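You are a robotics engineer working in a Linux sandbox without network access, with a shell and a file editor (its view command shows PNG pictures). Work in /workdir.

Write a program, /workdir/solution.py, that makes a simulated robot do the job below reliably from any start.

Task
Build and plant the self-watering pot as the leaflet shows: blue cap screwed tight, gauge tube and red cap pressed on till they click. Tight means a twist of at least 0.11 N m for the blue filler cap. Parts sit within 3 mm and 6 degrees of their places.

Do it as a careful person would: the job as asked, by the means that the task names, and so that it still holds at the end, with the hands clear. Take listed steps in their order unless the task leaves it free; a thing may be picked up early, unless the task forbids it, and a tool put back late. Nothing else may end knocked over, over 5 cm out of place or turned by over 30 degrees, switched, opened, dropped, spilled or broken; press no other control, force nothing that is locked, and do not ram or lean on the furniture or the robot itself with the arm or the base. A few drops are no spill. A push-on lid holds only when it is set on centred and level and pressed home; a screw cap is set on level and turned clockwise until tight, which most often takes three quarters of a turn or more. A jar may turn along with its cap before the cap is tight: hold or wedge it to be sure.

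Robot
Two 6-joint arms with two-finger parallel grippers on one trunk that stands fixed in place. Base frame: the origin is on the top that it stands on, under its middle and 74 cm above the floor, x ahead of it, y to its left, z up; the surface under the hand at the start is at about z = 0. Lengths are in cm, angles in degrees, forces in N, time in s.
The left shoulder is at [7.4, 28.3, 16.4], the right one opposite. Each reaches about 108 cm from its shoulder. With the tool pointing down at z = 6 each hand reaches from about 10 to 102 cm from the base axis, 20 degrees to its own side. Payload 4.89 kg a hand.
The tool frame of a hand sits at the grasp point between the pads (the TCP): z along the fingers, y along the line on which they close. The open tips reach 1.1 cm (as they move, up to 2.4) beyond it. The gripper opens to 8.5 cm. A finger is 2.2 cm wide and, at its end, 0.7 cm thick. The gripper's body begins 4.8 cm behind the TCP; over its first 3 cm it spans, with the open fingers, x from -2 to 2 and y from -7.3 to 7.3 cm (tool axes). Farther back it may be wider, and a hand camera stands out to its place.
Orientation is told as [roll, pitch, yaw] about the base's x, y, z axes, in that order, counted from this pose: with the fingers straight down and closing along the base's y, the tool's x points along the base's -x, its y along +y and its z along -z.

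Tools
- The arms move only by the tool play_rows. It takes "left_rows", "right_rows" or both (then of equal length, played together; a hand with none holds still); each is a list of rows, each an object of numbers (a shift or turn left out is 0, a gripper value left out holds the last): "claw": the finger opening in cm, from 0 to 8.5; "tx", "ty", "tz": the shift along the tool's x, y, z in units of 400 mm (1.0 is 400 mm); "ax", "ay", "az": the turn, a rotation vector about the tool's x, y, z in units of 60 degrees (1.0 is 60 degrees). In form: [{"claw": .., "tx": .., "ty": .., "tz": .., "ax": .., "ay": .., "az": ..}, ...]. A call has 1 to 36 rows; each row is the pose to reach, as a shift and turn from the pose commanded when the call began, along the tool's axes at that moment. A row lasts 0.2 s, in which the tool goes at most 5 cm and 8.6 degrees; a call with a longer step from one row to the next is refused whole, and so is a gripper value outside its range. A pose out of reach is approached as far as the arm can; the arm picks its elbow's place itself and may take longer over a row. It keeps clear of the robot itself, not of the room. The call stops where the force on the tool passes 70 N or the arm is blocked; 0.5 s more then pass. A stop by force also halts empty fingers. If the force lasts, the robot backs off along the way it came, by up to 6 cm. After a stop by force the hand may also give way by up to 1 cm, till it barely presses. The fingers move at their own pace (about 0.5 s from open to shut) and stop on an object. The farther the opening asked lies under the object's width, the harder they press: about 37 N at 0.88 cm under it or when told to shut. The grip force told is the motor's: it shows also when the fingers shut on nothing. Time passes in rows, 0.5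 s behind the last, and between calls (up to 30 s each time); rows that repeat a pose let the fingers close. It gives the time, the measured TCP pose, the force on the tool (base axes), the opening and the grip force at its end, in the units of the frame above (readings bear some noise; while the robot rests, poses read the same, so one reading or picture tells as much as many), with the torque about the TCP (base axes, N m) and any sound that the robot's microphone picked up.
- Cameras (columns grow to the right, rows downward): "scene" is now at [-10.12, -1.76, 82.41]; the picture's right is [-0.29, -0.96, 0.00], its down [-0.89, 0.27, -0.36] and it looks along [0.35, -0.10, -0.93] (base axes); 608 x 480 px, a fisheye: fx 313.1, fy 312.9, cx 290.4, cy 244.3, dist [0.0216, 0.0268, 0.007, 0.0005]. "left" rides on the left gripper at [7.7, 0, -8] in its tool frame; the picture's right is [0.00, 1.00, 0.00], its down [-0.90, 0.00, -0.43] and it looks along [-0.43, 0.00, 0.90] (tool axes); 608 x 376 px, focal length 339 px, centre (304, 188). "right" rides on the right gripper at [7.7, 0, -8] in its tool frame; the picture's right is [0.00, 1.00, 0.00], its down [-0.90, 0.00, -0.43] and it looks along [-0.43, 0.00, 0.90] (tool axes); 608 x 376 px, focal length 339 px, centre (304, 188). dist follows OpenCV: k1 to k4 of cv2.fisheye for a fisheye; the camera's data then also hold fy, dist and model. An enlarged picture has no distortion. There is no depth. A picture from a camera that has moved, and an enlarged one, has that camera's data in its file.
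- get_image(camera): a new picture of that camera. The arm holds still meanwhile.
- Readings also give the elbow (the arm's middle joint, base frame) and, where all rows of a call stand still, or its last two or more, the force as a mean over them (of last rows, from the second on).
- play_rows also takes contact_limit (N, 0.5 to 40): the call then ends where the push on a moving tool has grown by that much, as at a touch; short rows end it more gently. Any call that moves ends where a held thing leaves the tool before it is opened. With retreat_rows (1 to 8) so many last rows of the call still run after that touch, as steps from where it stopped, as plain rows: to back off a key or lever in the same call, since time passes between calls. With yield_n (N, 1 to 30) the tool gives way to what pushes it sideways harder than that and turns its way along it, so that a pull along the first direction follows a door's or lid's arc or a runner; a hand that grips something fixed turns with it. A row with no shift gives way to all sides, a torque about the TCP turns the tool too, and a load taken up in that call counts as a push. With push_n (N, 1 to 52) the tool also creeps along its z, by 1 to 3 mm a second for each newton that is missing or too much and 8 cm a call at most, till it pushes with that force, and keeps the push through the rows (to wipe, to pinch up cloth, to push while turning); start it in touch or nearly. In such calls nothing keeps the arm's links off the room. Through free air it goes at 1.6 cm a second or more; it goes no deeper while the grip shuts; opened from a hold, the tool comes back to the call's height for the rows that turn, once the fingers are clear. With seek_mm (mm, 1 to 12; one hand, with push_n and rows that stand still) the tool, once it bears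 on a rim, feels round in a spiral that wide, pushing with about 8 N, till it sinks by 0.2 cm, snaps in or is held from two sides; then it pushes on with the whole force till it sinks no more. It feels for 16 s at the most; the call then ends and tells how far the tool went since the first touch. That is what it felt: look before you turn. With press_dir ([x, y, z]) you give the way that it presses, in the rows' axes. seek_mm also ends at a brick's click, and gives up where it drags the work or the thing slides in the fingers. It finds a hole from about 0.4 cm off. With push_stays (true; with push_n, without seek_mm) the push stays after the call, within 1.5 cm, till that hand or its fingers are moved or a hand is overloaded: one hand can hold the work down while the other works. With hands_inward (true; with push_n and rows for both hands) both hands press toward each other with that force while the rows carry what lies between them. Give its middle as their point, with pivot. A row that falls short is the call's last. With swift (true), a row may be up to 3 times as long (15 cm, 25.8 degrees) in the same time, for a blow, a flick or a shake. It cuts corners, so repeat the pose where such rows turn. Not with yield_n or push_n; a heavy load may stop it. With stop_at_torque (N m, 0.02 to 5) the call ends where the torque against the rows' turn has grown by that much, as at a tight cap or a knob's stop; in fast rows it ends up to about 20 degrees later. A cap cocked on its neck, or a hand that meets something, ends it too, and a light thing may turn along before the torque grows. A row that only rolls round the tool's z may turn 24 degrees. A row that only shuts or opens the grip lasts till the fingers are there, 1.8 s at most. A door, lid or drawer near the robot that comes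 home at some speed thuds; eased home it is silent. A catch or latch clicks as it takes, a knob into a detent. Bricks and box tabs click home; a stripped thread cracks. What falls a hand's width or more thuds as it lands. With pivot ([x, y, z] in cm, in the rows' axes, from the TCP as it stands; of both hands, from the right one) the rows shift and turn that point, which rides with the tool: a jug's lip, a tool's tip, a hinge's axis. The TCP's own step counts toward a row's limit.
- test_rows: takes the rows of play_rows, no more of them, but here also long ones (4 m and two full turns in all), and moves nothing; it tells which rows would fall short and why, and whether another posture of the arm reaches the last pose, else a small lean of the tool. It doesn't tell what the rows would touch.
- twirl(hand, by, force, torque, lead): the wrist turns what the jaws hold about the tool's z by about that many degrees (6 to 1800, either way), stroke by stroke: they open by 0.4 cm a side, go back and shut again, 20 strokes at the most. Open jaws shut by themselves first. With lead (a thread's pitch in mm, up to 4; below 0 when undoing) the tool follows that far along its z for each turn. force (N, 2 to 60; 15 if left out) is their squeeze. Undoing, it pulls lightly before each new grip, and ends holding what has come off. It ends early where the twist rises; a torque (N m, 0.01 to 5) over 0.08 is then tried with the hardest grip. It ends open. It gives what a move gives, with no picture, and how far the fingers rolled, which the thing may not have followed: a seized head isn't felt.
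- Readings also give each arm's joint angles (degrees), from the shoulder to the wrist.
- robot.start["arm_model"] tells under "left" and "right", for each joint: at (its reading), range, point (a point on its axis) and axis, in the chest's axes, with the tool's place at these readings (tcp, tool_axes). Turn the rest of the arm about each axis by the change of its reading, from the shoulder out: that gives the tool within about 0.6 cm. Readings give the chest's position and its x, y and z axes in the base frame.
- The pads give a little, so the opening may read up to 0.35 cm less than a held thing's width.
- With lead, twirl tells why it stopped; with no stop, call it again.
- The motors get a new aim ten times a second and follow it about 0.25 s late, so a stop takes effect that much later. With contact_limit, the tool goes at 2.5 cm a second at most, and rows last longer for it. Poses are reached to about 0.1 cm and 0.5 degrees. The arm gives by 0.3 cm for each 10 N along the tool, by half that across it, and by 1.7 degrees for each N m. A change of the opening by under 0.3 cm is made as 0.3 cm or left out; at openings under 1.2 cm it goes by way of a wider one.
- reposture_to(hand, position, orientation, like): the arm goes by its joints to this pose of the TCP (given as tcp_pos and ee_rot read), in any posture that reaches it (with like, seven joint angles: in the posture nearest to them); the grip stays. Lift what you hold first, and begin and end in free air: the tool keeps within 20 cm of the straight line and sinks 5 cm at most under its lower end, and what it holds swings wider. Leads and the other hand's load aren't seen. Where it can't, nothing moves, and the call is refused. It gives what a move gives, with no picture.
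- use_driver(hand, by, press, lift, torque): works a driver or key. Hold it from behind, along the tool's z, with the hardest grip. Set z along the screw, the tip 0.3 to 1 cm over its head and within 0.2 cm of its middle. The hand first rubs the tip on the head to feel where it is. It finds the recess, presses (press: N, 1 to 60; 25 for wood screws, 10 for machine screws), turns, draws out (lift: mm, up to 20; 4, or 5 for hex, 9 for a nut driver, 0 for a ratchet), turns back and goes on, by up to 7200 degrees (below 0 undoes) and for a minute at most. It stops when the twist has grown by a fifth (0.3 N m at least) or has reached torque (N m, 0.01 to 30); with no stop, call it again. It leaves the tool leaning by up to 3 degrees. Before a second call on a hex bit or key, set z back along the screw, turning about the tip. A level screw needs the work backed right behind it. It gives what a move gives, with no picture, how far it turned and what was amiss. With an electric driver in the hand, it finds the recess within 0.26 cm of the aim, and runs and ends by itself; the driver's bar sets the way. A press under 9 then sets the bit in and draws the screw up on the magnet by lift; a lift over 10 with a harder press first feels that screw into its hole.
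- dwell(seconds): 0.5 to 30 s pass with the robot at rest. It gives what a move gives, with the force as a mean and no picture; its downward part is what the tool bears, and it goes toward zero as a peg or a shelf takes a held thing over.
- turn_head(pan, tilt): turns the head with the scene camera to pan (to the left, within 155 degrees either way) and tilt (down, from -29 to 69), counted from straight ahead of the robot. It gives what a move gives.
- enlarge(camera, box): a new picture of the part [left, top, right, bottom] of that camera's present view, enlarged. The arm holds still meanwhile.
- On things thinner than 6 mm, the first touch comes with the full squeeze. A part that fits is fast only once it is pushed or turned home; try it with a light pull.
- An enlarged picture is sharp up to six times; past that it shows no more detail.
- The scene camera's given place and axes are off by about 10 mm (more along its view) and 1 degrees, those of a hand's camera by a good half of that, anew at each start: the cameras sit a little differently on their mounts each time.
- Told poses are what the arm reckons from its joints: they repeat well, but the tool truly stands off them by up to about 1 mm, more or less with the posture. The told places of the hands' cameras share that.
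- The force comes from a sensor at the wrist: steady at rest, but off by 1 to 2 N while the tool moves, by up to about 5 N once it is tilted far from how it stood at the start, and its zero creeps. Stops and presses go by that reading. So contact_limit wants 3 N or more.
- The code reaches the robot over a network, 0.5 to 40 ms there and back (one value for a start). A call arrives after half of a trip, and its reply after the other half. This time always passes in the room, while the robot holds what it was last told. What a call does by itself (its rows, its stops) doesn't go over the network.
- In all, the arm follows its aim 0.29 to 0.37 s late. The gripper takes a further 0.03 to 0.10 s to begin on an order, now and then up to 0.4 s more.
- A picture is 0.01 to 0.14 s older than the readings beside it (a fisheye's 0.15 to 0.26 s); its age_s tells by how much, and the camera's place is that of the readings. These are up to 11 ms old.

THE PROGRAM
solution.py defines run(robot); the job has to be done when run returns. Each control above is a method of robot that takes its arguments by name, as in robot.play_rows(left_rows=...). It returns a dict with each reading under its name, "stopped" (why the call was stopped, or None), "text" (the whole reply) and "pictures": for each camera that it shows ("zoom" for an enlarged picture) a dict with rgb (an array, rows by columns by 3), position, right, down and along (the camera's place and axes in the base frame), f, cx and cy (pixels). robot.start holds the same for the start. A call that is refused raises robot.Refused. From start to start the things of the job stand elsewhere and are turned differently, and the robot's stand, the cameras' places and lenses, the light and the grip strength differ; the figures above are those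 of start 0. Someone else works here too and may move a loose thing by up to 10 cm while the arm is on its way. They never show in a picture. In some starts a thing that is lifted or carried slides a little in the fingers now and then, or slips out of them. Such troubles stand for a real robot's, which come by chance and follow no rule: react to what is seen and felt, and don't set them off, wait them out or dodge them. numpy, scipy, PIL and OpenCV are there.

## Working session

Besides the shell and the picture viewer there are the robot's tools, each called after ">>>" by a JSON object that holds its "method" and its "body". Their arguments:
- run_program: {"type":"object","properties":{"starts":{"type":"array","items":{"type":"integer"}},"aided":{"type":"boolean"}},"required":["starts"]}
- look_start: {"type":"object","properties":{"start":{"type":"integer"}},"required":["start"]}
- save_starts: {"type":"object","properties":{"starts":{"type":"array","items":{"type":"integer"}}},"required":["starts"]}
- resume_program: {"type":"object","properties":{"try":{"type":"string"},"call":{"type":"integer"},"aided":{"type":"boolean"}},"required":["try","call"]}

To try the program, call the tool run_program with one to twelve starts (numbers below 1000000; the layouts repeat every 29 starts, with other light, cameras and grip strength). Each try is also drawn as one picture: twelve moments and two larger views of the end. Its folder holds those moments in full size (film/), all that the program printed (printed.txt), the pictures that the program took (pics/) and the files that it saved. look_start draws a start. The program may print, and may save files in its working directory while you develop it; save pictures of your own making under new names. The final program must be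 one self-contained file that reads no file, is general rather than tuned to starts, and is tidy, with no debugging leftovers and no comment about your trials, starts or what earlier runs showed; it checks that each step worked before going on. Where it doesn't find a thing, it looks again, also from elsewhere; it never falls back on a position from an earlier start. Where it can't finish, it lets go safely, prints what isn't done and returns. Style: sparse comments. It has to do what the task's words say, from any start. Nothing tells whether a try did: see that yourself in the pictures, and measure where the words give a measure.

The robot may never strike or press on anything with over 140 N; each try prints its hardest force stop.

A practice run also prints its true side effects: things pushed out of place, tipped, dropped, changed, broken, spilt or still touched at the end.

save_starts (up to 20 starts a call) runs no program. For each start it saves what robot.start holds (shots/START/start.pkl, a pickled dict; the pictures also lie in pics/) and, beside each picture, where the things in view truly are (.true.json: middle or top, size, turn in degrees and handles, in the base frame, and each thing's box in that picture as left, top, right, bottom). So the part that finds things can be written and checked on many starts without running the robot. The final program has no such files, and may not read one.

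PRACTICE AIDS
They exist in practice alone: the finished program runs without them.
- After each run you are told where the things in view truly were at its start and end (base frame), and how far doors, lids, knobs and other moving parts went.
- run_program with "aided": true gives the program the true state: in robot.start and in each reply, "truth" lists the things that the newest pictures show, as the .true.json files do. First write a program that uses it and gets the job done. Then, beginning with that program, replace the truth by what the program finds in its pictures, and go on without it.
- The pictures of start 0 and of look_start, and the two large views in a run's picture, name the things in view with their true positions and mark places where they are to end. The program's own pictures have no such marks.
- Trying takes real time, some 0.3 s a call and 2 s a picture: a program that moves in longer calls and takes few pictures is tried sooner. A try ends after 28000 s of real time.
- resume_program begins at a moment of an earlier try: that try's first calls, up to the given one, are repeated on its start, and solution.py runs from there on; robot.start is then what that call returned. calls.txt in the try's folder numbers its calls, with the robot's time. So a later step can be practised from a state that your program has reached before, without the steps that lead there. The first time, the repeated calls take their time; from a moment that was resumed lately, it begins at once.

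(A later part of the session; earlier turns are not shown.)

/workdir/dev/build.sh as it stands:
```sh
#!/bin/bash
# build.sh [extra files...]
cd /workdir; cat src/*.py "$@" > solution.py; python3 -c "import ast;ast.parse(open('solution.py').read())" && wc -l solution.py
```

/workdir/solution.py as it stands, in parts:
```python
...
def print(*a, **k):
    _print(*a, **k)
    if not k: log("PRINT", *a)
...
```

```bash
cd /workdir && awk '/laid strainer/{f=1} f' runs/043_start70002/log.txt | awk '/TOUCH gauge/{f=1} f' | grep -v -E "sightings1" | awk '!/check_hold/ || (n++ % 7 == 0)' | cut -c1-175 | head -90
```

```text
 639.4 TOUCH gauge tube 90 [39.02 24.97] far 37.1 h -0.03
 640.9   grip 2.64 -> 2.67 0.0 F [-0.6  0.3 -0.3]
 643.4 PRINT laid gauge tube 90
 643.4 == gauge tube
 643.4 grasp gauge tube left Clearing 90>0 lean 34 yaw 30 twist 54 room 0.91 G [-2.02  0.    2.76] 2.2s
 647.2 #173 refit1 TUBE q0.44 p1.00 n460 at [41.19 26.05  1.32] d [ 0.02 -0.13 -0.  ] r [-0.   0.   0.2] t90
 654.9   l play_rows {'contact_limit': 5} tcp [38.86 24.62  3.61] F [-0.4  1.2  0.5] M [-0.07 -0.08 -0.09] w 4.29 stopped in row 29 (left hand): the force on the tool changed 
 654.9 PRINT gauge tube: the gauge tube is not where it was
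 668.4 #182 confirm2 TUBE q0.47 p1.00 n450 at [41.25 26.04  1.17] d [ 0.01 -0.   -0.07] r [ 0.4 -0.8 -0. ] t89
 673.1 #183 confirm2 TUBE q0.27 p1.00 n409 at [33.49 13.33  0.79] d [-0.   -0.05 -0.14] r [ 0.  -0.1  0.1] t90
 677.1 #184 confirm2 TUBE q0.25 p1.00 n409 at [43.48 13.34  0.8 ] d [ 0.   -0.03 -0.1 ] r [-0.  -0.3  0.1] t90
 689.6 #196 confirm2 TUBE q0.52 p1.00 n407 at [41.27 26.05  1.32] d [-0.01  0.    0.04] r [ 0.4 -0.6  0.1] t90
 700.6 #199 confirm2 TUBE q0.29 p1.00 n460 at [37.55  9.85 -0.06] d [-0.18 -0.03 -1.06] r [ 0.1 -0.  -0. ] t92
 739.3 #217 confirm2 TUBE q0.48 p1.00 n446 at [41.27 26.07  1.34] d [ 0.01 -0.   -0.15] r [ 0.4 -0.7 -0.1] t89
 743.9 #218 confirm2 TUBE q0.24 p1.00 n460 at [49.51 15.26  7.04] d [-0.01  0.01  0.11] r [-0.2  1.1  2.2] t100
 747.2 #219 confirm2 TUBE q0.21 p1.00 n460 at [37.49  9.59  1.52] d [-0.11  0.12 -0.48] r [ 0.1 -0.5 -0.6] t107
 750.0 #220 confirm2 TUBE q0.17 p1.00 n460 at [37.65 11.32  7.16] d [0.   0.04 0.12] r [-0.3 -0.  -0. ] t107
 788.8 #238 confirm2 TUBE q0.20 p1.00 n460 at [39.58 51.12  1.37] d [ 0.25 -0.12 -0.35] r [ 0.5  0.7 -1. ] t108
 792.1 #239 confirm2 TUBE q0.22 p1.00 n428 at [15.85 36.85  2.12] d [ 0.34 -0.01  0.14] r [ 0.  -0.1  0. ] t107
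 795.7 #240 confirm2 TUBE q0.23 p1.00 n460 at [36.89 53.52  3.11] d [-0.02 -0.11  0.2 ] r [-0.4 -0.7  0.6] t114
 797.9 #241 confirm2 TUBE q0.21 p1.00 n454 at [38.2  53.15  1.01] d [-0.11  0.11  0.04] r [ 0.2 -0.4  0.1] t106
 836.8 #252 confirm2 TUBE q0.27 p1.00 n460 at [35.   49.34  3.14] d [-0.05  0.21 -0.28] r [-0.4 -0.2 -0.1] t122
 839.0 #253 confirm2 TUBE q0.22 p1.00 n460 at [36.   45.24  8.53] d [ 0.04 -0.15  0.21] r [ 0.1  0.4 -0.1] t123
 843.9 #254 confirm2 TUBE q0.20 p1.00 n460 at [38.56 10.02  6.56] d [-0.03 -0.01 -0.19] r [ 0.1 -0.  -0. ] t92
 846.6 #255 confirm2 TUBE q0.24 p1.00 n460 at [37.53  9.7   0.15] d [-0.15  0.26 -0.89] r [ 1.1 -0.  -0.3] t91
 846.6 grasp gauge tube left Clearing 90>0 lean 34 yaw 30 twist 58 room 0.93 G [-2.02  0.    4.86] 2.0s
 855.0 #256 refit1 TUBE q0.43 p1.00 n460 at [41.17 26.03  1.31] d [-0.1  -0.02 -0.01] r [-0.1  0.2 -0. ] t90
 863.1   l play_rows {'contact_limit': 5} tcp [36.98 23.57  3.64] F [-1.   0.1  0.6] M [ 0.04 -0.08 -0.05] w 4.29 stopped in row 30 (left hand): the force on the tool changed 
 863.1 PRINT gauge tube: the gauge tube is not where it was
 876.6 #266 confirm2 TUBE q0.48 p1.00 n450 at [41.27 26.07  1.36] d [ 0.    0.   -0.03] r [-0.1  0.2  0.1] t91
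 881.1 #267 confirm2 TUBE q0.24 p1.00 n412 at [43.44 13.37  0.88] d [ 0.01 -0.05 -0.15] r [ 0.   0.4 -0.3] t92
 884.8 #268 confirm2 TUBE q0.26 p1.00 n394 at [27.84 20.39 -0.07] d [-0.65 -0.26 -0.47] r [-4.3 10.2 -0. ] t11
 897.0 #280 confirm2 TUBE q0.50 p1.00 n407 at [41.26 26.06  1.25] d [ 0.   -0.05 -0.13] r [-0.6  1.1 -0.5] t90
 907.5 #284 confirm2 TUBE q0.30 p1.00 n460 at [37.53  9.88  0.05] d [-0.09  0.4  -0.89] r [0.4 0.  0. ] t90
 946.4 #302 confirm2 TUBE q0.49 p1.00 n450 at [41.26 26.07  1.32] d [ 0.07  0.04 -0.89] r [-1.8  3.   0.1] t92
 950.8 #303 confirm2 TUBE q0.23 p1.00 n457 at [51.21 17.34  5.65] d [ 0.1  -0.06 -0.07] r [ 0.4 -0.5 -0.5] t80
 953.1 #304 confirm2 TUBE q0.18 p1.00 n446 at [51.13 11.98  6.45] d [-0.06  0.08  0.28] r [0.1 0.3 0.6] t80
 956.2 #305 confirm2 TUBE q0.26 p1.00 n460 at [37.47  9.44  1.88] d [-0.   -0.19  0.25] r [-0.4 -0.  -0. ] t106
 995.3 #323 confirm2 TUBE q0.29 p1.00 n377 at [27.9  20.05 -0.21] d [-0.08 -0.32 -0.4 ] r [-4.  1. -0.] t16
 999.9 #324 confirm2 TUBE q0.19 p1.00 n418 at [17.13 36.11  7.05] d [ 0.34 -0.03  0.23] r [-0.  -0.9 -0.1] t104
1002.2 #325 confirm2 TUBE q0.23 p1.00 n413 at [15.74 36.81  1.74] d [ 0.2   0.05 -0.35] r [-0.  -0.2 -0. ] t104
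1006.1 #326 confirm2 TUBE q0.17 p1.00 n424 at [49.12 48.45 -0.07] d [-0.09  0.02 -0.27] r [-0.   0.5 -0.9] t80
1045.7 #344 confirm2 TUBE q0.17 p1.00 n460 at [39.93 29.98  6.79] d [ 0.23  0.27 -0.42] r [-0.  -0.1  0.1] t57
1050.6 #345 confirm2 TUBE q0.20 p1.00 n460 at [38.3   9.86  6.59] d [-0.05 -0.08 -0.42] r [ 4.8 -0.  -0.5] t90
1053.8 #346 confirm2 TUBE q0.19 p1.00 n403 at [44.18 13.58  5.82] d [-0.04  0.   -0.4 ] r [ 0.  -0.3  0.1] t84
1056.4 #347 confirm2 TUBE q0.20 p1.00 n460 at [38.26  9.86  6.21] d [-0.01  0.04 -0.08] r [-5.1  0.   0.5] t90
1056.4 grasp gauge tube left Clearing 90>0 lean 34 yaw -151 twist -122 room 0.38 G [-1.95  0.52  4.86] 3.1s
1068.2 #348 refit1 TUBE q0.42 p1.00 n412 at [41.29 26.06  1.18] d [ 0.04  0.   -0.07] r [-0.8  1.4  0.1] t88
1076.2   l play_rows {'contact_limit': 5} tcp [37.19 23.47  3.89] F [-0.3 -0.3  1.4] M [ 0.02  0.03 -0.03] w 2.65 stopped in row 30 (left hand): the force on the tool changed 
1076.2 PRINT gauge tube: the gauge tube is not where it was
1092.5 #358 confirm2 TUBE q0.49 p1.00 n450 at [41.25 26.07  1.37] d [ 0.    0.01 -0.01] r [-0.1  0.2  0.2] t91
1097.3 #359 confirm2 TUBE q0.26 p1.00 n409 at [33.43 13.33  0.68] d [ 0.   -0.03 -0.14] r [ 0.   0.8 -0.4] t89
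1101.5 #360 confirm2 TUBE q0.22 p1.00 n413 at [43.43 13.63  0.84] d [ 0.01  0.22 -0.18] r [ 0.  -0.1 -0.1] t92
1105.3 #361 confirm2 TUBE q0.25 p1.00 n388 at [27.79 20.41 -0.11] d [-0.69 -0.26 -0.51] r [-4.1 10.9 -0. ] t12
1117.4 #373 confirm2 TUBE q0.51 p1.00 n407 at [41.27 26.05  1.25] d [ 0.01 -0.04 -0.1 ] r [-0.3  0.6 -0.3] t90
1128.0 #377 confirm2 TUBE q0.26 p1.00 n460 at [37.58  9.9   0.17] d [-0.09  0.43 -0.77] r [ 1.2  0.  -0.1] t89
1166.9 #395 confirm2 TUBE q0.48 p1.00 n450 at [41.26 26.09  1.38] d [ 0.05  0.04 -0.81] r [-1.9  3.2 -0. ] t91
1171.3 #396 confirm2 TUBE q0.26 p1.00 n419 at [51.94 17.05  5.71] d [ 0.08 -0.04  0.  ] r [-0.4 -0.1 -0.4] t79
1174.5 #397 confirm2 TUBE q0.26 p1.00 n460 at [37.5   9.63  1.53] d [ 0.01  0.2  -0.25] r [0.2 0.  0. ] t105
1180.2 #398 confirm2 TUBE q0.17 p1.00 n437 at [51.37 35.38  6.31] d [ 0.   -0.06  0.27] r [-0.1  0.3 -0.7] t80
1218.5 #416 confirm2 TUBE q0.30 p1.00 n375 at [27.82 20.01 -0.09] d [-0.14 -0.36 -0.31] r [-4.4  2.1 -0. ] t18
1223.2 #417 confirm2 TUBE q0.22 p1.00 n418 at [15.75 36.81  1.72] d [ 0.25  0.03 -0.27] r [-0.  -0.2 -0. ] t105
1225.6 #418 confirm2 TUBE q0.20 p1.00 n420 at [17.13 36.15  6.93] d [ 0.32 -0.02  0.17] r [-0.  -0.4 -0.1] t104
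1229.1 #419 confirm2 TUBE q0.23 p1.00 n460 at [37.15 53.91  2.05] d [ 0.22  0.06 -0.42] r [ 0.1  1.4 -0.7] t116
1268.2 #435 confirm2 TUBE q0.22 p1.00 n460 at [37.74  9.45  1.13] d [-0.03 -0.   -0.25] r [ 0.2 -0.  -0. ] t90
1271.1 #436 confirm2 TUBE q0.16 p1.00 n460 at [38.42  9.93  7.25] d [0.03 0.   0.26] r [0.  0.  0.1] t95
1273.9 #437 confirm2 TUBE q0.21 p1.00 n460 at [38.26  9.85  5.87] d [-0.03 -0.09 -0.2 ] r [-5.2  0.   0.6] t90
1277.1 #438 confirm2 TUBE q0.19 p1.00 n403 at [44.24 13.57  6.  ] d [-0.02  0.   -0.16] r [ 0.  -0.3  0.1] t84
1277.1 grasp gauge tube left Clearing 90>0 lean 58 yaw -151 twist -114 room 0.69 G [-1.66  0.44  3.2 ] 2.9s
1287.0 #439 refit1 TUBE q0.47 p1.00 n282 at [41.34 26.07  1.37] d [0.06 0.02 0.12] r [ 1.4 -2.4 -0.2] t93
1296.1   l play_rows {'contact_limit': 5} tcp [38.55 24.33  3.  ] F [-0.6  1.3  0.1] M [-0.07 -0.01 -0.2 ] w 4.21 
1296.1 #440 refit1 TUBE q0.51 p1.00 n291 at [41.33 26.06  1.32] d [-0.   -0.01 -0.05] r [-0.6  1.1  0.2] t92
1299.0   grip 0.64 -> 1.84 44.8 F [-1.1  0.8 -0.5]
1301.3 #441 check_hold TUBE q0.36 p1.00 n203 at [41.4  26.06  3.09] d [0.05 0.03 0.03] r [ 0.  -0.1  0. ] t91
1301.3 TOUCH gauge tube 0 [39.03 32.97] far 34.2 h inf
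1303.2 TOUCH gauge tube 0 [35.02 24.98] far 33.6 h inf
1306.7   l play_rows {} tcp [37.87 26.26  8.27] F [-0.4  0.4 -0.7] M [ 0.03 -0.09 -0.08] w 1.84  left hand out of reach, approached as far as the arm can: row 5 (row 5: the ar
1307.8   l play_rows {} tcp [37.87 26.26  8.27] F [-0.1  0.6 -0.5] M [ 0.   -0.03 -0.1 ] w 1.84  left hand out of reach, approached as far as the arm can: row 2 (row 2: the ar
1308.7   l play_rows {} tcp [37.87 26.26  8.27] F [-0.3  0.6 -0.1] M [-0.01 -0.01 -0.11] w 1.84  left hand out of reach, approached as far as the arm can: row 1 (row 1: the ar
1309.6   l play_rows {} tcp [37.87 26.26  8.27] F [-0.2  0.8  0. ] M [-0.03  0.01 -0.13] w 1.84  left hand out of reach, approached as far as the arm can: row 1 (row 1: the ar
1310.5   l play_rows {} tcp [37.88 26.26  8.27] F [-0.5  0.7  0. ] M [-0.03 -0.01 -0.13] w 1.84  left hand out of reach, approached as far as the arm can: row 1 (row 1: the ar
1311.4   l play_rows {} tcp [37.88 26.26  8.27] F [-0.5  0.7 -0.1] M [-0.02 -0.02 -0.12] w 1.84  left hand out of reach, approached as far as the arm can: row 1 (row 1: the ar
1311.4 PRINT gauge tube: the left hand did not get there (out of reach)
1321.1 #448 check_hold TUBE q0.46 p1.00 n206 at [36.99 21.02  2.98] d [-0.   -0.01  0.  ] r [ 0.   0.2 -0. ] t0
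1326.7   l play_rows {'contact_limit': 3} tcp [34.89 20.44  3.09] F [-1.1  1.1  0. ] M [-0.09 -0.08 -0.16] w 1.81 stopped in row 4 (left hand): the force on the tool changed b
1326.7 TOUCH gauge tube 0 [37.02 20.97] far 37.5 h 1.39
1328.0 TOUCH gauge tube 0 [39.03 28.97] far 35.5 h inf
1329.3 TOUCH gauge tube 0 [43.03 32.97] far 38.1 h inf
1330.7 TOUCH gauge tube 0 [43.03 28.97] far 39.3 h inf
1332.0 PRINT gauge tube: no way to set the gauge tube down
```

```bash
cd /workdir && rm -rf /tmp/src_043 && cp -r src /tmp/src_043 && dev/build.sh && awk 'length>120' solution.py | wc -l; python3 -m pyflakes solution.py 2>&1 | head; grep -n -i -E "trace|debug|trial|truth|open\(|imwrite|pickle|log\(" solution.py | head; sed -n '/def free_spot/,/def assembly/p;/def touch_down/,/# -------.*fitting/p' solution.py
```

```text
1589 solution.py
0
python3.13: No module named pyflakes
334:        blur = round(1.4 ** round(np.log(blur) / np.log(1.4)), 2)
336:            smooth = cv2.GaussianBlur(np.log(self.rgb.astype(np.float32) + 30), (0, 0), blur)
349:    r, g, b = np.moveaxis(np.log(rgb.astype(np.float32) + 12), -1, 0)
487:            gx, gy = (cv2.Sobel(np.log(rgb + 30), -1, i, 1 - i, scale=0.33) for i in (1, 0))
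    def free_spot(self, arm, part):
        """A place on a tray with much room around it, well within this arm's reach; one not yet tried is better."""
        grid = np.array([(x, y, 0) for x in range(-10, 11, 2) for y in range(-8, 9, 2)])
        spots = np.vstack([apply(T, grid) for T in self.trays or [flat(32, 28 * arm.side, 0)]])
        skyline = self.skyline(part)[::5]
        away = np.linalg.norm(spots[:, None, :2] - skyline[:, :2], axis=2)
        room = np.minimum((away - 0.7 * skyline[:, 2]).min(1), away.min(1) - part.shape.ball[1])
        far = np.linalg.norm(spots[:, :2] - arm.base, axis=1)
        tried = sum(np.hypot(*(spots - T[:3, 3])[:, :2].T) < 3.5 for T in self.tried)
        cramped = far < WRIST_RADIUS + 3
        best = spots[(np.minimum(room, 6) - 0.25 * np.abs(far - 34) - 10 * cramped - 3 * tried).argmax()]
        return flat(*best[:2], float(self.floor(best)))

    def assembly(self):
    def touch_down(self, clearing):
        """Lowers the held part till it touches; returns how high over the floor that is, or inf if it can't."""
        arm, floor = self.arm, clearing.pose[2, 3]
        clearing.pose = shifted(clearing.pose, 0.6 * UP)
        T = clearing.best(arm, inv(self.held))
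        if T is None:
            return np.inf
        goal = T @ self.held
        self.travel(shifted(T, 2 * UP))
        self.check_hold()
        arm.go(shifted(goal, 0.8 * UP) @ inv(self.held))
        arm.push(3.2, 3)
        return (arm.tool @ self.held)[2, 3] - floor

    def set_down(self, tilt=0):
        """Sets the held part down at this tilt; where something unseen lies under it, it tries elsewhere."""
        arm, part, scene = self.arm, self.part, self.scene
        for allowed in (0.4, 0.4, 0.6, 2.0):
            clearing = Clearing(scene, part, arm, tilt)
            scene.tried.append(clearing.spot)
            if self.touch_down(clearing) < (2.0 if part is scene.deck else allowed):
                break
            arm.go(shifted(arm.tool, 2 * UP))
        else:
            raise Trouble(f"no way to set the {part.name} down")
        self.let_go()
        middle = apply(part.pose, part.shape.ball[0])
        yaw = heading(part.pose[:3, 2] if tilt % 180 else part.pose[:3, 0])
        part.pose = flat(*middle[:2], clearing.spot[2, 3], yaw) @ part.rest(abs(tilt))

    # ------------------------------------------------------------ fitting
```

>>> {"method": "run_program", "body": {"starts": [82,83,84,85,86,87,88,89,90,91,92,100]}}

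```text
start 82: the program ran to its end; ended at 609 s after 381 calls; force stops 0; side effects: none; picture: runs/044_start82/film.png
truly, at the start (base frame, cm): pot tank middle [38.5, 4.6, 2.8], turned -15.0 degrees; yellow float middle [28.0, 32.0, 4.2], turned -90.0 degrees; grey deck middle [48.9, 35.1, 2.4], turned -8.0 degrees; green strainer middle [33.1, -25.4, 2.1], turned -16.0 degrees; black inner pot middle [41.0, -21.0, 2.6], turned -90.0 degrees; baby alocasia middle [40.3, -31.0, 4.5], turned -90.0 degrees; blue filler cap middle [34.9, -36.2, 1.6], turned 24.0 degrees; clear gauge tube middle [28.0, 25.5, 2.9], turned -90.0 degrees; red gauge cap middle [25.7, -9.3, 0.7], turned 73.0 degrees; self-watering pot leaflet middle [61.4, 2.0, 13.3], turned -90.0 degrees; teal planter tray middle [35.0, -26.0, 0.8], turned -90.0 degrees; blue planter tray middle [35.0, 32.0, 0.8], turned -90.0 degrees
truly, at the end (base frame, cm): pot tank middle [38.5, 4.6, 2.8], turned -15.0 degrees; clay wick middle [34.7, 5.6, 2.2], turned -90.0 degrees; yellow float middle [41.2, 6.8, 4.6], turned -138.0 degrees; grey deck middle [38.6, 4.7, 5.5], turned -15.0 degrees; black inner pot middle [34.8, 5.6, 5.3], turned -59.0 degrees; baby alocasia middle [34.9, 5.9, 7.7], turned -14.0 degrees; blue filler cap middle [43.1, 1.4, 6.4], turned 101.0 degrees; clear gauge tube middle [41.2, 6.9, 7.6], turned -104.0 degrees; red gauge cap middle [41.2, 6.9, 10.0], turned 88.0 degrees
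The pot is built and planted.

start 83: the program ran to its end; ended at 660 s after 399 calls; force stops 0; side effects: none; picture: runs/044_start83/film.png
truly, at the start (base frame, cm): pot tank middle [29.7, -7.0, 2.8], turned 123.0 degrees; grey deck middle [38.9, 23.9, 2.1], turned -81.0 degrees; green strainer middle [33.9, -42.3, 2.1], turned 115.0 degrees; black inner pot middle [41.0, -26.0, 2.6], turned -90.0 degrees; baby alocasia middle [40.3, -36.0, 4.5], turned -90.0 degrees; blue filler cap middle [31.5, -27.7, 1.6], turned 171.0 degrees; red gauge cap middle [28.5, -47.7, 0.7], turned -68.0 degrees; self-watering pot leaflet middle [60.5, -2.0, 13.3], turned -90.0 degrees; teal planter tray middle [35.0, -31.0, 0.8], turned -90.0 degrees; tube plug middle [54.3, -62.0, 0.7], turned 90.0 degrees; blue planter tray middle [35.0, 27.0, 0.8], turned -90.0 degrees; tube plug middle [54.3, -63.9, 0.7], turned 90.0 degrees
truly, at the end (base frame, cm): pot tank middle [29.7, -7.0, 2.8], turned 122.0 degrees; clay wick middle [31.9, -10.3, 2.2], turned -178.0 degrees; yellow float middle [26.3, -6.7, 4.6], turned -147.0 degrees; grey deck middle [29.7, -7.0, 5.5], turned 122.0 degrees; black inner pot middle [31.9, -10.3, 5.3], turned -73.0 degrees; baby alocasia middle [31.6, -10.5, 7.7], turned 122.0 degrees; blue filler cap middle [28.7, -1.5, 6.4], turned -141.0 degrees; clear gauge tube middle [26.3, -6.7, 7.6], turned -132.0 degrees; red gauge cap middle [26.3, -6.7, 10.0], turned -21.0 degrees
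The pot is built and planted.

start 84: the program ran to its end; ended at 603 s after 357 calls; force stops 0; side effects: none; picture: runs/044_start84/film.png
truly, at the start (base frame, cm): pot tank middle [31.9, -0.4, 2.8], turned -149.0 degrees; yellow float middle [28.0, 32.0, 4.2], turned -90.0 degrees; grey deck middle [41.0, 35.6, 2.0], turned -85.0 degrees; green strainer middle [31.9, -19.5, 2.1], turned 134.0 degrees; black inner pot middle [41.0, -21.0, 2.6], turned -90.0 degrees; baby alocasia middle [40.3, -31.0, 4.5], turned -90.0 degrees; clear gauge tube middle [28.0, 25.5, 2.9], turned -90.0 degrees; red gauge cap middle [23.2, -33.4, 1.1], turned -76.0 degrees; self-watering pot leaflet middle [60.8, 3.2, 13.3], turned -90.0 degrees; blue planter tray middle [35.0, 32.0, 0.8], turned -90.0 degrees; teal planter tray middle [35.0, -26.0, 0.8], turned -90.0 degrees
truly, at the end (base frame, cm): pot tank middle [31.9, -0.4, 2.8], turned -149.0 degrees; clay wick middle [35.4, 1.7, 2.2], turned -90.0 degrees; yellow float middle [31.6, -3.9, 4.6], turned -168.0 degrees; grey deck middle [32.0, -0.4, 5.5], turned -150.0 degrees; black inner pot middle [35.4, 1.6, 5.3], turned -59.0 degrees; baby alocasia middle [35.6, 1.3, 7.7], turned -150.0 degrees; blue filler cap middle [26.5, -1.3, 6.4], turned 1.0 degrees; clear gauge tube middle [31.6, -3.8, 7.6], turned -89.0 degrees; red gauge cap middle [31.6, -3.8, 10.0], turned -90.0 degrees
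The pot is built and planted.

start 85: the program ran to its end; ended at 606 s after 373 calls; force stops 0; side effects: none; picture: runs/044_start85/film.png
truly, at the start (base frame, cm): pot tank middle [31.0, 2.7, 2.8], turned -135.0 degrees; yellow float middle [28.0, 32.0, 4.2], turned -90.0 degrees; grey deck middle [43.0, 35.0, 2.1], turned -131.0 degrees; green strainer middle [33.7, -32.8, 2.1], turned 54.0 degrees; black inner pot middle [41.0, -21.0, 2.6], turned -90.0 degrees; baby alocasia middle [40.3, -31.0, 4.5], turned -90.0 degrees; clear gauge tube middle [28.0, 25.5, 2.9], turned -90.0 degrees; red gauge cap middle [30.7, -21.7, 1.1], turned 85.0 degrees; self-watering pot leaflet middle [61.2, -0.7, 13.3], turned -91.0 degrees; teal planter tray middle [35.0, -26.0, 0.8], turned -90.0 degrees; blue planter tray middle [35.0, 32.0, 0.8], turned -90.0 degrees
truly, at the end (base frame, cm): pot tank middle [31.0, 2.7, 2.8], turned -135.0 degrees; clay wick middle [33.9, 5.5, 2.2], turned -165.0 degrees; yellow float middle [31.6, -0.7, 4.6], turned -154.0 degrees; grey deck middle [31.1, 2.7, 5.5], turned -136.0 degrees; black inner pot middle [33.9, 5.5, 5.3], turned -60.0 degrees; baby alocasia middle [34.2, 5.3, 7.7], turned -135.0 degrees; blue filler cap middle [25.9, 0.5, 6.4], turned 79.0 degrees; clear gauge tube middle [31.6, -0.7, 7.6], turned -120.0 degrees; red gauge cap middle [31.6, -0.7, 10.0], turned 103.0 degrees
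The pot is built and planted.

start 86: the program ran to its end; ended at 628 s after 384 calls; force stops 0; side effects: none; picture: runs/044_start86/film.png
truly, at the start (base frame, cm): pot tank middle [30.4, 0.2, 2.8], turned 16.0 degrees; grey deck middle [48.5, 34.1, 2.2], turned 51.0 degrees; green strainer middle [31.8, -31.6, 2.1], turned 174.0 degrees; black inner pot middle [39.6, -19.6, 2.6], turned -91.0 degrees; baby alocasia middle [38.8, -29.6, 4.5], turned -91.0 degrees; blue filler cap middle [30.7, -44.8, 1.2], turned -143.0 degrees; clear gauge tube middle [28.0, 25.5, 2.9], turned -90.0 degrees; red gauge cap middle [31.7, -23.0, 1.1], turned -84.0 degrees; self-watering pot leaflet middle [60.5, 3.0, 13.3], turned -90.0 degrees; blue planter tray middle [35.0, 32.0, 0.8], turned -90.0 degrees; teal planter tray middle [33.6, -24.5, 0.8], turned -91.0 degrees
truly, at the end (base frame, cm): pot tank middle [30.4, 0.2, 2.8], turned 16.0 degrees; clay wick middle [26.7, -0.9, 2.2], turned -151.0 degrees; yellow float middle [31.5, 3.5, 4.6], turned -122.0 degrees; grey deck middle [30.5, 0.3, 5.5], turned 16.0 degrees; black inner pot middle [26.7, -0.8, 5.3], turned -59.0 degrees; baby alocasia middle [26.6, -0.5, 7.7], turned 17.0 degrees; blue filler cap middle [36.1, -0.2, 6.4], turned 12.0 degrees; clear gauge tube middle [31.7, 3.5, 7.6], turned -133.0 degrees; red gauge cap middle [31.7, 3.5, 10.0], turned -82.0 degrees
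blue cap: the blue cap is not where it was
The pot is built and planted.

start 87: the program ran to its end; ended at 696 s after 464 calls; force stops 0; side effects: none; picture: runs/044_start87/film.png
truly, at the start (base frame, cm): pot tank middle [39.6, 7.2, 2.8], turned 155.0 degrees; grey deck middle [39.5, 25.2, 2.1], turned -97.0 degrees; green strainer middle [25.6, -31.2, 2.1], turned 73.0 degrees; black inner pot middle [40.5, -21.9, 2.6], turned -92.0 degrees; baby alocasia middle [39.5, -31.8, 4.5], turned -92.0 degrees; blue filler cap middle [24.3, -9.6, 1.2], turned -23.0 degrees; red gauge cap middle [34.3, -21.1, 1.1], turned -79.0 degrees; self-watering pot leaflet middle [61.3, -2.1, 13.3], turned -88.0 degrees; teal planter tray middle [34.3, -26.7, 0.8], turned -92.0 degrees; blue planter tray middle [35.0, 32.0, 0.8], turned -90.0 degrees
truly, at the end (base frame, cm): pot tank middle [39.6, 7.2, 2.8], turned 155.0 degrees; yellow float middle [36.6, 5.5, 4.6], turned -136.0 degrees; grey deck middle [39.6, 7.2, 5.5], turned 155.0 degrees; black inner pot middle [43.2, 5.4, 5.3], turned -72.0 degrees; baby alocasia middle [43.1, 5.1, 7.7], turned 155.0 degrees; blue filler cap middle [35.7, 11.2, 6.4], turned -33.0 degrees; clear gauge tube middle [36.6, 5.5, 7.6], turned -99.0 degrees; red gauge cap middle [36.6, 5.5, 10.0], turned -31.0 degrees
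strainer: the strainer is not where it was
The pot is built and planted.

start 88: the program ran to its end; ended at 604 s after 369 calls; force stops 0; side effects: none; picture: runs/044_start88/film.png
truly, at the start (base frame, cm): pot tank middle [29.4, -0.5, 2.8], turned -120.0 degrees; grey deck middle [34.9, 24.9, 2.1], turned 40.0 degrees; green strainer middle [28.5, -39.4, 1.7], turned -143.0 degrees; black inner pot middle [36.0, -21.0, 2.6], turned -90.0 degrees; baby alocasia middle [35.3, -31.0, 4.5], turned -90.0 degrees; clear gauge tube middle [23.0, 25.5, 2.9], turned -90.0 degrees; red gauge cap middle [29.9, -22.9, 1.1], turned 128.0 degrees; self-watering pot leaflet middle [55.5, 3.0, 13.3], turned -90.0 degrees; blue planter tray middle [30.0, 32.0, 0.8], turned -90.0 degrees; teal planter tray middle [30.0, -26.0, 0.8], turned -90.0 degrees
truly, at the end (base frame, cm): pot tank middle [29.4, -0.6, 2.8], turned -120.0 degrees; clay wick middle [31.4, 2.9, 2.2], turned -150.0 degrees; yellow float middle [30.8, -3.7, 4.6], turned -113.0 degrees; grey deck middle [29.5, -0.6, 5.5], turned -120.0 degrees; black inner pot middle [31.5, 2.9, 5.3], turned -60.0 degrees; baby alocasia middle [31.8, 2.8, 7.7], turned -120.0 degrees; blue filler cap middle [25.1, -4.1, 6.4], turned 24.0 degrees; clear gauge tube middle [30.9, -3.7, 7.6], turned -103.0 degrees; red gauge cap middle [30.9, -3.7, 10.0], turned 113.0 degrees
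The pot is built and planted.

start 89: the program ran to its end; ended at 577 s after 346 calls; force stops 0; side effects: none; picture: runs/044_start89/film.png
truly, at the start (base frame, cm): pot tank middle [38.1, -2.2, 2.8], turned -95.0 degrees; yellow float middle [28.0, 32.0, 4.2], turned -90.0 degrees; grey deck middle [40.3, 26.2, 2.1], turned -40.0 degrees; green strainer middle [26.1, -9.7, 1.7], turned -32.0 degrees; black inner pot middle [41.0, -21.0, 2.6], turned -90.0 degrees; baby alocasia middle [40.3, -31.0, 4.5], turned -90.0 degrees; blue filler cap middle [27.6, -24.6, 1.6], turned -105.0 degrees; clear gauge tube middle [28.0, 25.5, 2.9], turned -90.0 degrees; red gauge cap middle [32.8, -45.0, 0.7], turned 83.0 degrees; teal planter tray middle [35.0, -26.0, 0.8], turned -90.0 degrees; self-watering pot leaflet middle [60.5, 3.0, 13.3], turned -90.0 degrees; blue planter tray middle [35.0, 32.0, 0.8], turned -90.0 degrees
truly, at the end (base frame, cm): pot tank middle [38.2, -2.2, 2.8], turned -95.0 degrees; clay wick middle [38.5, 1.8, 2.2], turned -95.0 degrees; yellow float middle [40.9, -4.4, 4.6], turned -147.0 degrees; grey deck middle [38.3, -2.1, 5.5], turned -95.0 degrees; black inner pot middle [38.6, 1.9, 5.3], turned -50.0 degrees; baby alocasia middle [38.9, 1.8, 7.7], turned -94.0 degrees; blue filler cap middle [35.9, -7.1, 6.4], turned -137.0 degrees; clear gauge tube middle [40.9, -4.3, 7.6], turned -94.0 degrees; red gauge cap middle [40.9, -4.3, 10.0], turned 108.0 degrees
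The pot is built and planted.

start 90: the program ran to its end; ended at 609 s after 369 calls; force stops 0; side effects: none; picture: runs/044_start90/film.png
truly, at the start (base frame, cm): pot tank middle [36.6, 1.8, 2.8], turned -97.0 degrees; grey deck middle [32.3, 32.9, 1.8], turned -101.0 degrees; green strainer middle [22.0, -10.2, 1.7], turned 119.0 degrees; black inner pot middle [35.0, -21.8, 2.6], turned -91.0 degrees; baby alocasia middle [34.0, -31.8, 4.5], turned -91.0 degrees; blue filler cap middle [26.5, -36.0, 1.6], turned 35.0 degrees; red gauge cap middle [26.9, -9.5, 0.7], turned -31.0 degrees; self-watering pot leaflet middle [55.5, 3.0, 13.3], turned -90.0 degrees; blue planter tray middle [30.0, 32.0, 0.8], turned -90.0 degrees; teal planter tray middle [28.8, -26.7, 0.8], turned -91.0 degrees
truly, at the end (base frame, cm): pot tank middle [36.6, 1.8, 2.8], turned -97.0 degrees; clay wick middle [37.2, 5.8, 2.2], turned -125.0 degrees; yellow float middle [39.2, -0.6, 4.6], turned -90.0 degrees; grey deck middle [36.7, 1.7, 5.5], turned -98.0 degrees; black inner pot middle [37.2, 5.7, 5.3], turned -54.0 degrees; baby alocasia middle [37.5, 5.7, 7.7], turned -97.0 degrees; blue filler cap middle [34.0, -3.2, 6.4], turned 165.0 degrees; clear gauge tube middle [39.2, -0.6, 7.6], turned -127.0 degrees; red gauge cap middle [39.2, -0.6, 10.0], turned -38.0 degrees
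The pot is built and planted.

start 91: the program ran to its end; ended at 576 s after 336 calls; force stops 0; side effects: none; picture: runs/044_start91/film.png
truly, at the start (base frame, cm): pot tank middle [36.8, 3.5, 2.8], turned 56.0 degrees; yellow float middle [28.0, 32.0, 4.2], turned -90.0 degrees; grey deck middle [41.0, 34.9, 2.1], turned 38.0 degrees; green strainer middle [32.4, -20.9, 2.1], turned 14.0 degrees; black inner pot middle [40.3, -20.5, 2.6], turned -93.0 degrees; baby alocasia middle [39.1, -30.5, 4.5], turned -93.0 degrees; blue filler cap middle [31.2, -15.8, 1.6], turned 32.0 degrees; clear gauge tube middle [28.0, 25.5, 2.9], turned -90.0 degrees; red gauge cap middle [31.9, -32.5, 1.1], turned 133.0 degrees; self-watering pot leaflet middle [60.8, 3.6, 13.3], turned -91.0 degrees; blue planter tray middle [35.0, 32.0, 0.8], turned -90.0 degrees; teal planter tray middle [34.1, -25.2, 0.8], turned -93.0 degrees
truly, at the end (base frame, cm): pot tank middle [36.8, 3.5, 2.8], turned 56.0 degrees; clay wick middle [34.6, 0.2, 2.2], turned -79.0 degrees; yellow float middle [35.6, 6.8, 4.6], turned 167.0 degrees; grey deck middle [36.8, 3.6, 5.5], turned 56.0 degrees; black inner pot middle [34.6, 0.2, 5.3], turned -45.0 degrees; baby alocasia middle [34.4, 0.4, 7.7], turned 57.0 degrees; blue filler cap middle [41.4, 6.8, 6.4], turned 0.0 degrees; clear gauge tube middle [35.6, 6.8, 7.6], turned -94.0 degrees; red gauge cap middle [35.6, 6.8, 10.0], turned 173.0 degrees
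The pot is built and planted.

start 92: the program ran to its end; ended at 629 s after 382 calls; force stops 0; side effects: none; picture: runs/044_start92/film.png
truly, at the start (base frame, cm): pot tank middle [28.7, -0.1, 2.8], turned 73.0 degrees; grey deck middle [41.7, 34.2, 2.1], turned -170.0 degrees; green strainer middle [33.3, -16.4, 2.1], turned 65.0 degrees; black inner pot middle [41.0, -21.0, 2.6], turned -90.0 degrees; baby alocasia middle [40.3, -31.0, 4.5], turned -90.0 degrees; blue filler cap middle [24.7, -33.5, 1.6], turned -31.0 degrees; red gauge cap middle [27.5, -39.8, 0.7], turned -168.0 degrees; self-watering pot leaflet middle [60.5, 3.0, 13.3], turned -90.0 degrees; blue planter tray middle [35.0, 32.0, 0.8], turned -90.0 degrees; teal planter tray middle [35.0, -26.0, 0.8], turned -90.0 degrees
truly, at the end (base frame, cm): pot tank middle [28.7, -0.1, 2.8], turned 73.0 degrees; clay wick middle [27.6, -3.9, 2.2], turned -77.0 degrees; yellow float middle [26.6, 2.7, 4.6], turned -170.0 degrees; grey deck middle [28.8, 0.0, 5.5], turned 73.0 degrees; black inner pot middle [27.6, -3.9, 5.3], turned -62.0 degrees; baby alocasia middle [27.3, -3.8, 7.7], turned 73.0 degrees; blue filler cap middle [32.2, 4.4, 6.4], turned 104.0 degrees; clear gauge tube middle [26.7, 2.7, 7.6], turned -92.0 degrees; red gauge cap middle [26.7, 2.7, 10.0], turned -139.0 degrees
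The pot is built and planted.

start 100: the program ran to its end; ended at 618 s after 370 calls; force stops 0; side effects: none; picture: runs/044_start100/film.png
truly, at the start (base frame, cm): pot tank middle [38.1, 6.7, 2.8], turned 61.0 degrees; grey deck middle [50.0, 35.3, 2.2], turned -1.0 degrees; green strainer middle [24.6, -9.8, 1.7], turned -41.0 degrees; black inner pot middle [41.0, -21.0, 2.6], turned -90.0 degrees; baby alocasia middle [40.3, -31.0, 4.5], turned -90.0 degrees; blue filler cap middle [34.2, -23.9, 1.6], turned 161.0 degrees; red gauge cap middle [26.2, -16.4, 1.1], turned 33.0 degrees; self-watering pot leaflet middle [60.7, 1.5, 13.3], turned -90.0 degrees; teal planter tray middle [35.0, -26.0, 0.8], turned -90.0 degrees; blue planter tray middle [35.0, 32.0, 0.8], turned -90.0 degrees; blue towel middle [26.9, 57.0, 2.0], its own corners [[25.0, 57.3, 0.1], [18.5, 52.8, 1.2], [35.0, 51.6, 1.5], [41.3, 53.4, 0.1]], 21% lying open
truly, at the end (base frame, cm): pot tank middle [38.1, 6.7, 2.8], turned 61.0 degrees; clay wick middle [36.3, 3.2, 2.2], turned -149.0 degrees; yellow float middle [36.6, 9.8, 4.6], turned -94.0 degrees; grey deck middle [38.2, 6.7, 5.5], turned 61.0 degrees; black inner pot middle [36.3, 3.3, 5.3], turned -44.0 degrees; baby alocasia middle [36.1, 3.4, 7.7], turned 61.0 degrees; blue filler cap middle [42.5, 10.3, 6.4], turned -165.0 degrees; clear gauge tube middle [36.7, 9.9, 7.6], turned -89.0 degrees; red gauge cap middle [36.7, 9.9, 10.0], turned 35.0 degrees
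strainer: the strainer is not where it was
The pot is built and planted.
```

```bash
cd /workdir && wc -l solution.py && ls runs | tail -15 && python -c "import ast;ast.parse(open('solution.py').read());print('ok')" && grep -n "open(\|pickle\|truth\|imwrite\|\.save" solution.py | head
```

```text
1589 solution.py
043_start70005
043_start70006
043_start70007
044_start100
044_start82
044_start83
044_start84
044_start85
044_start86
044_start87
044_start88
044_start89
044_start90
044_start91
044_start92
ok
```

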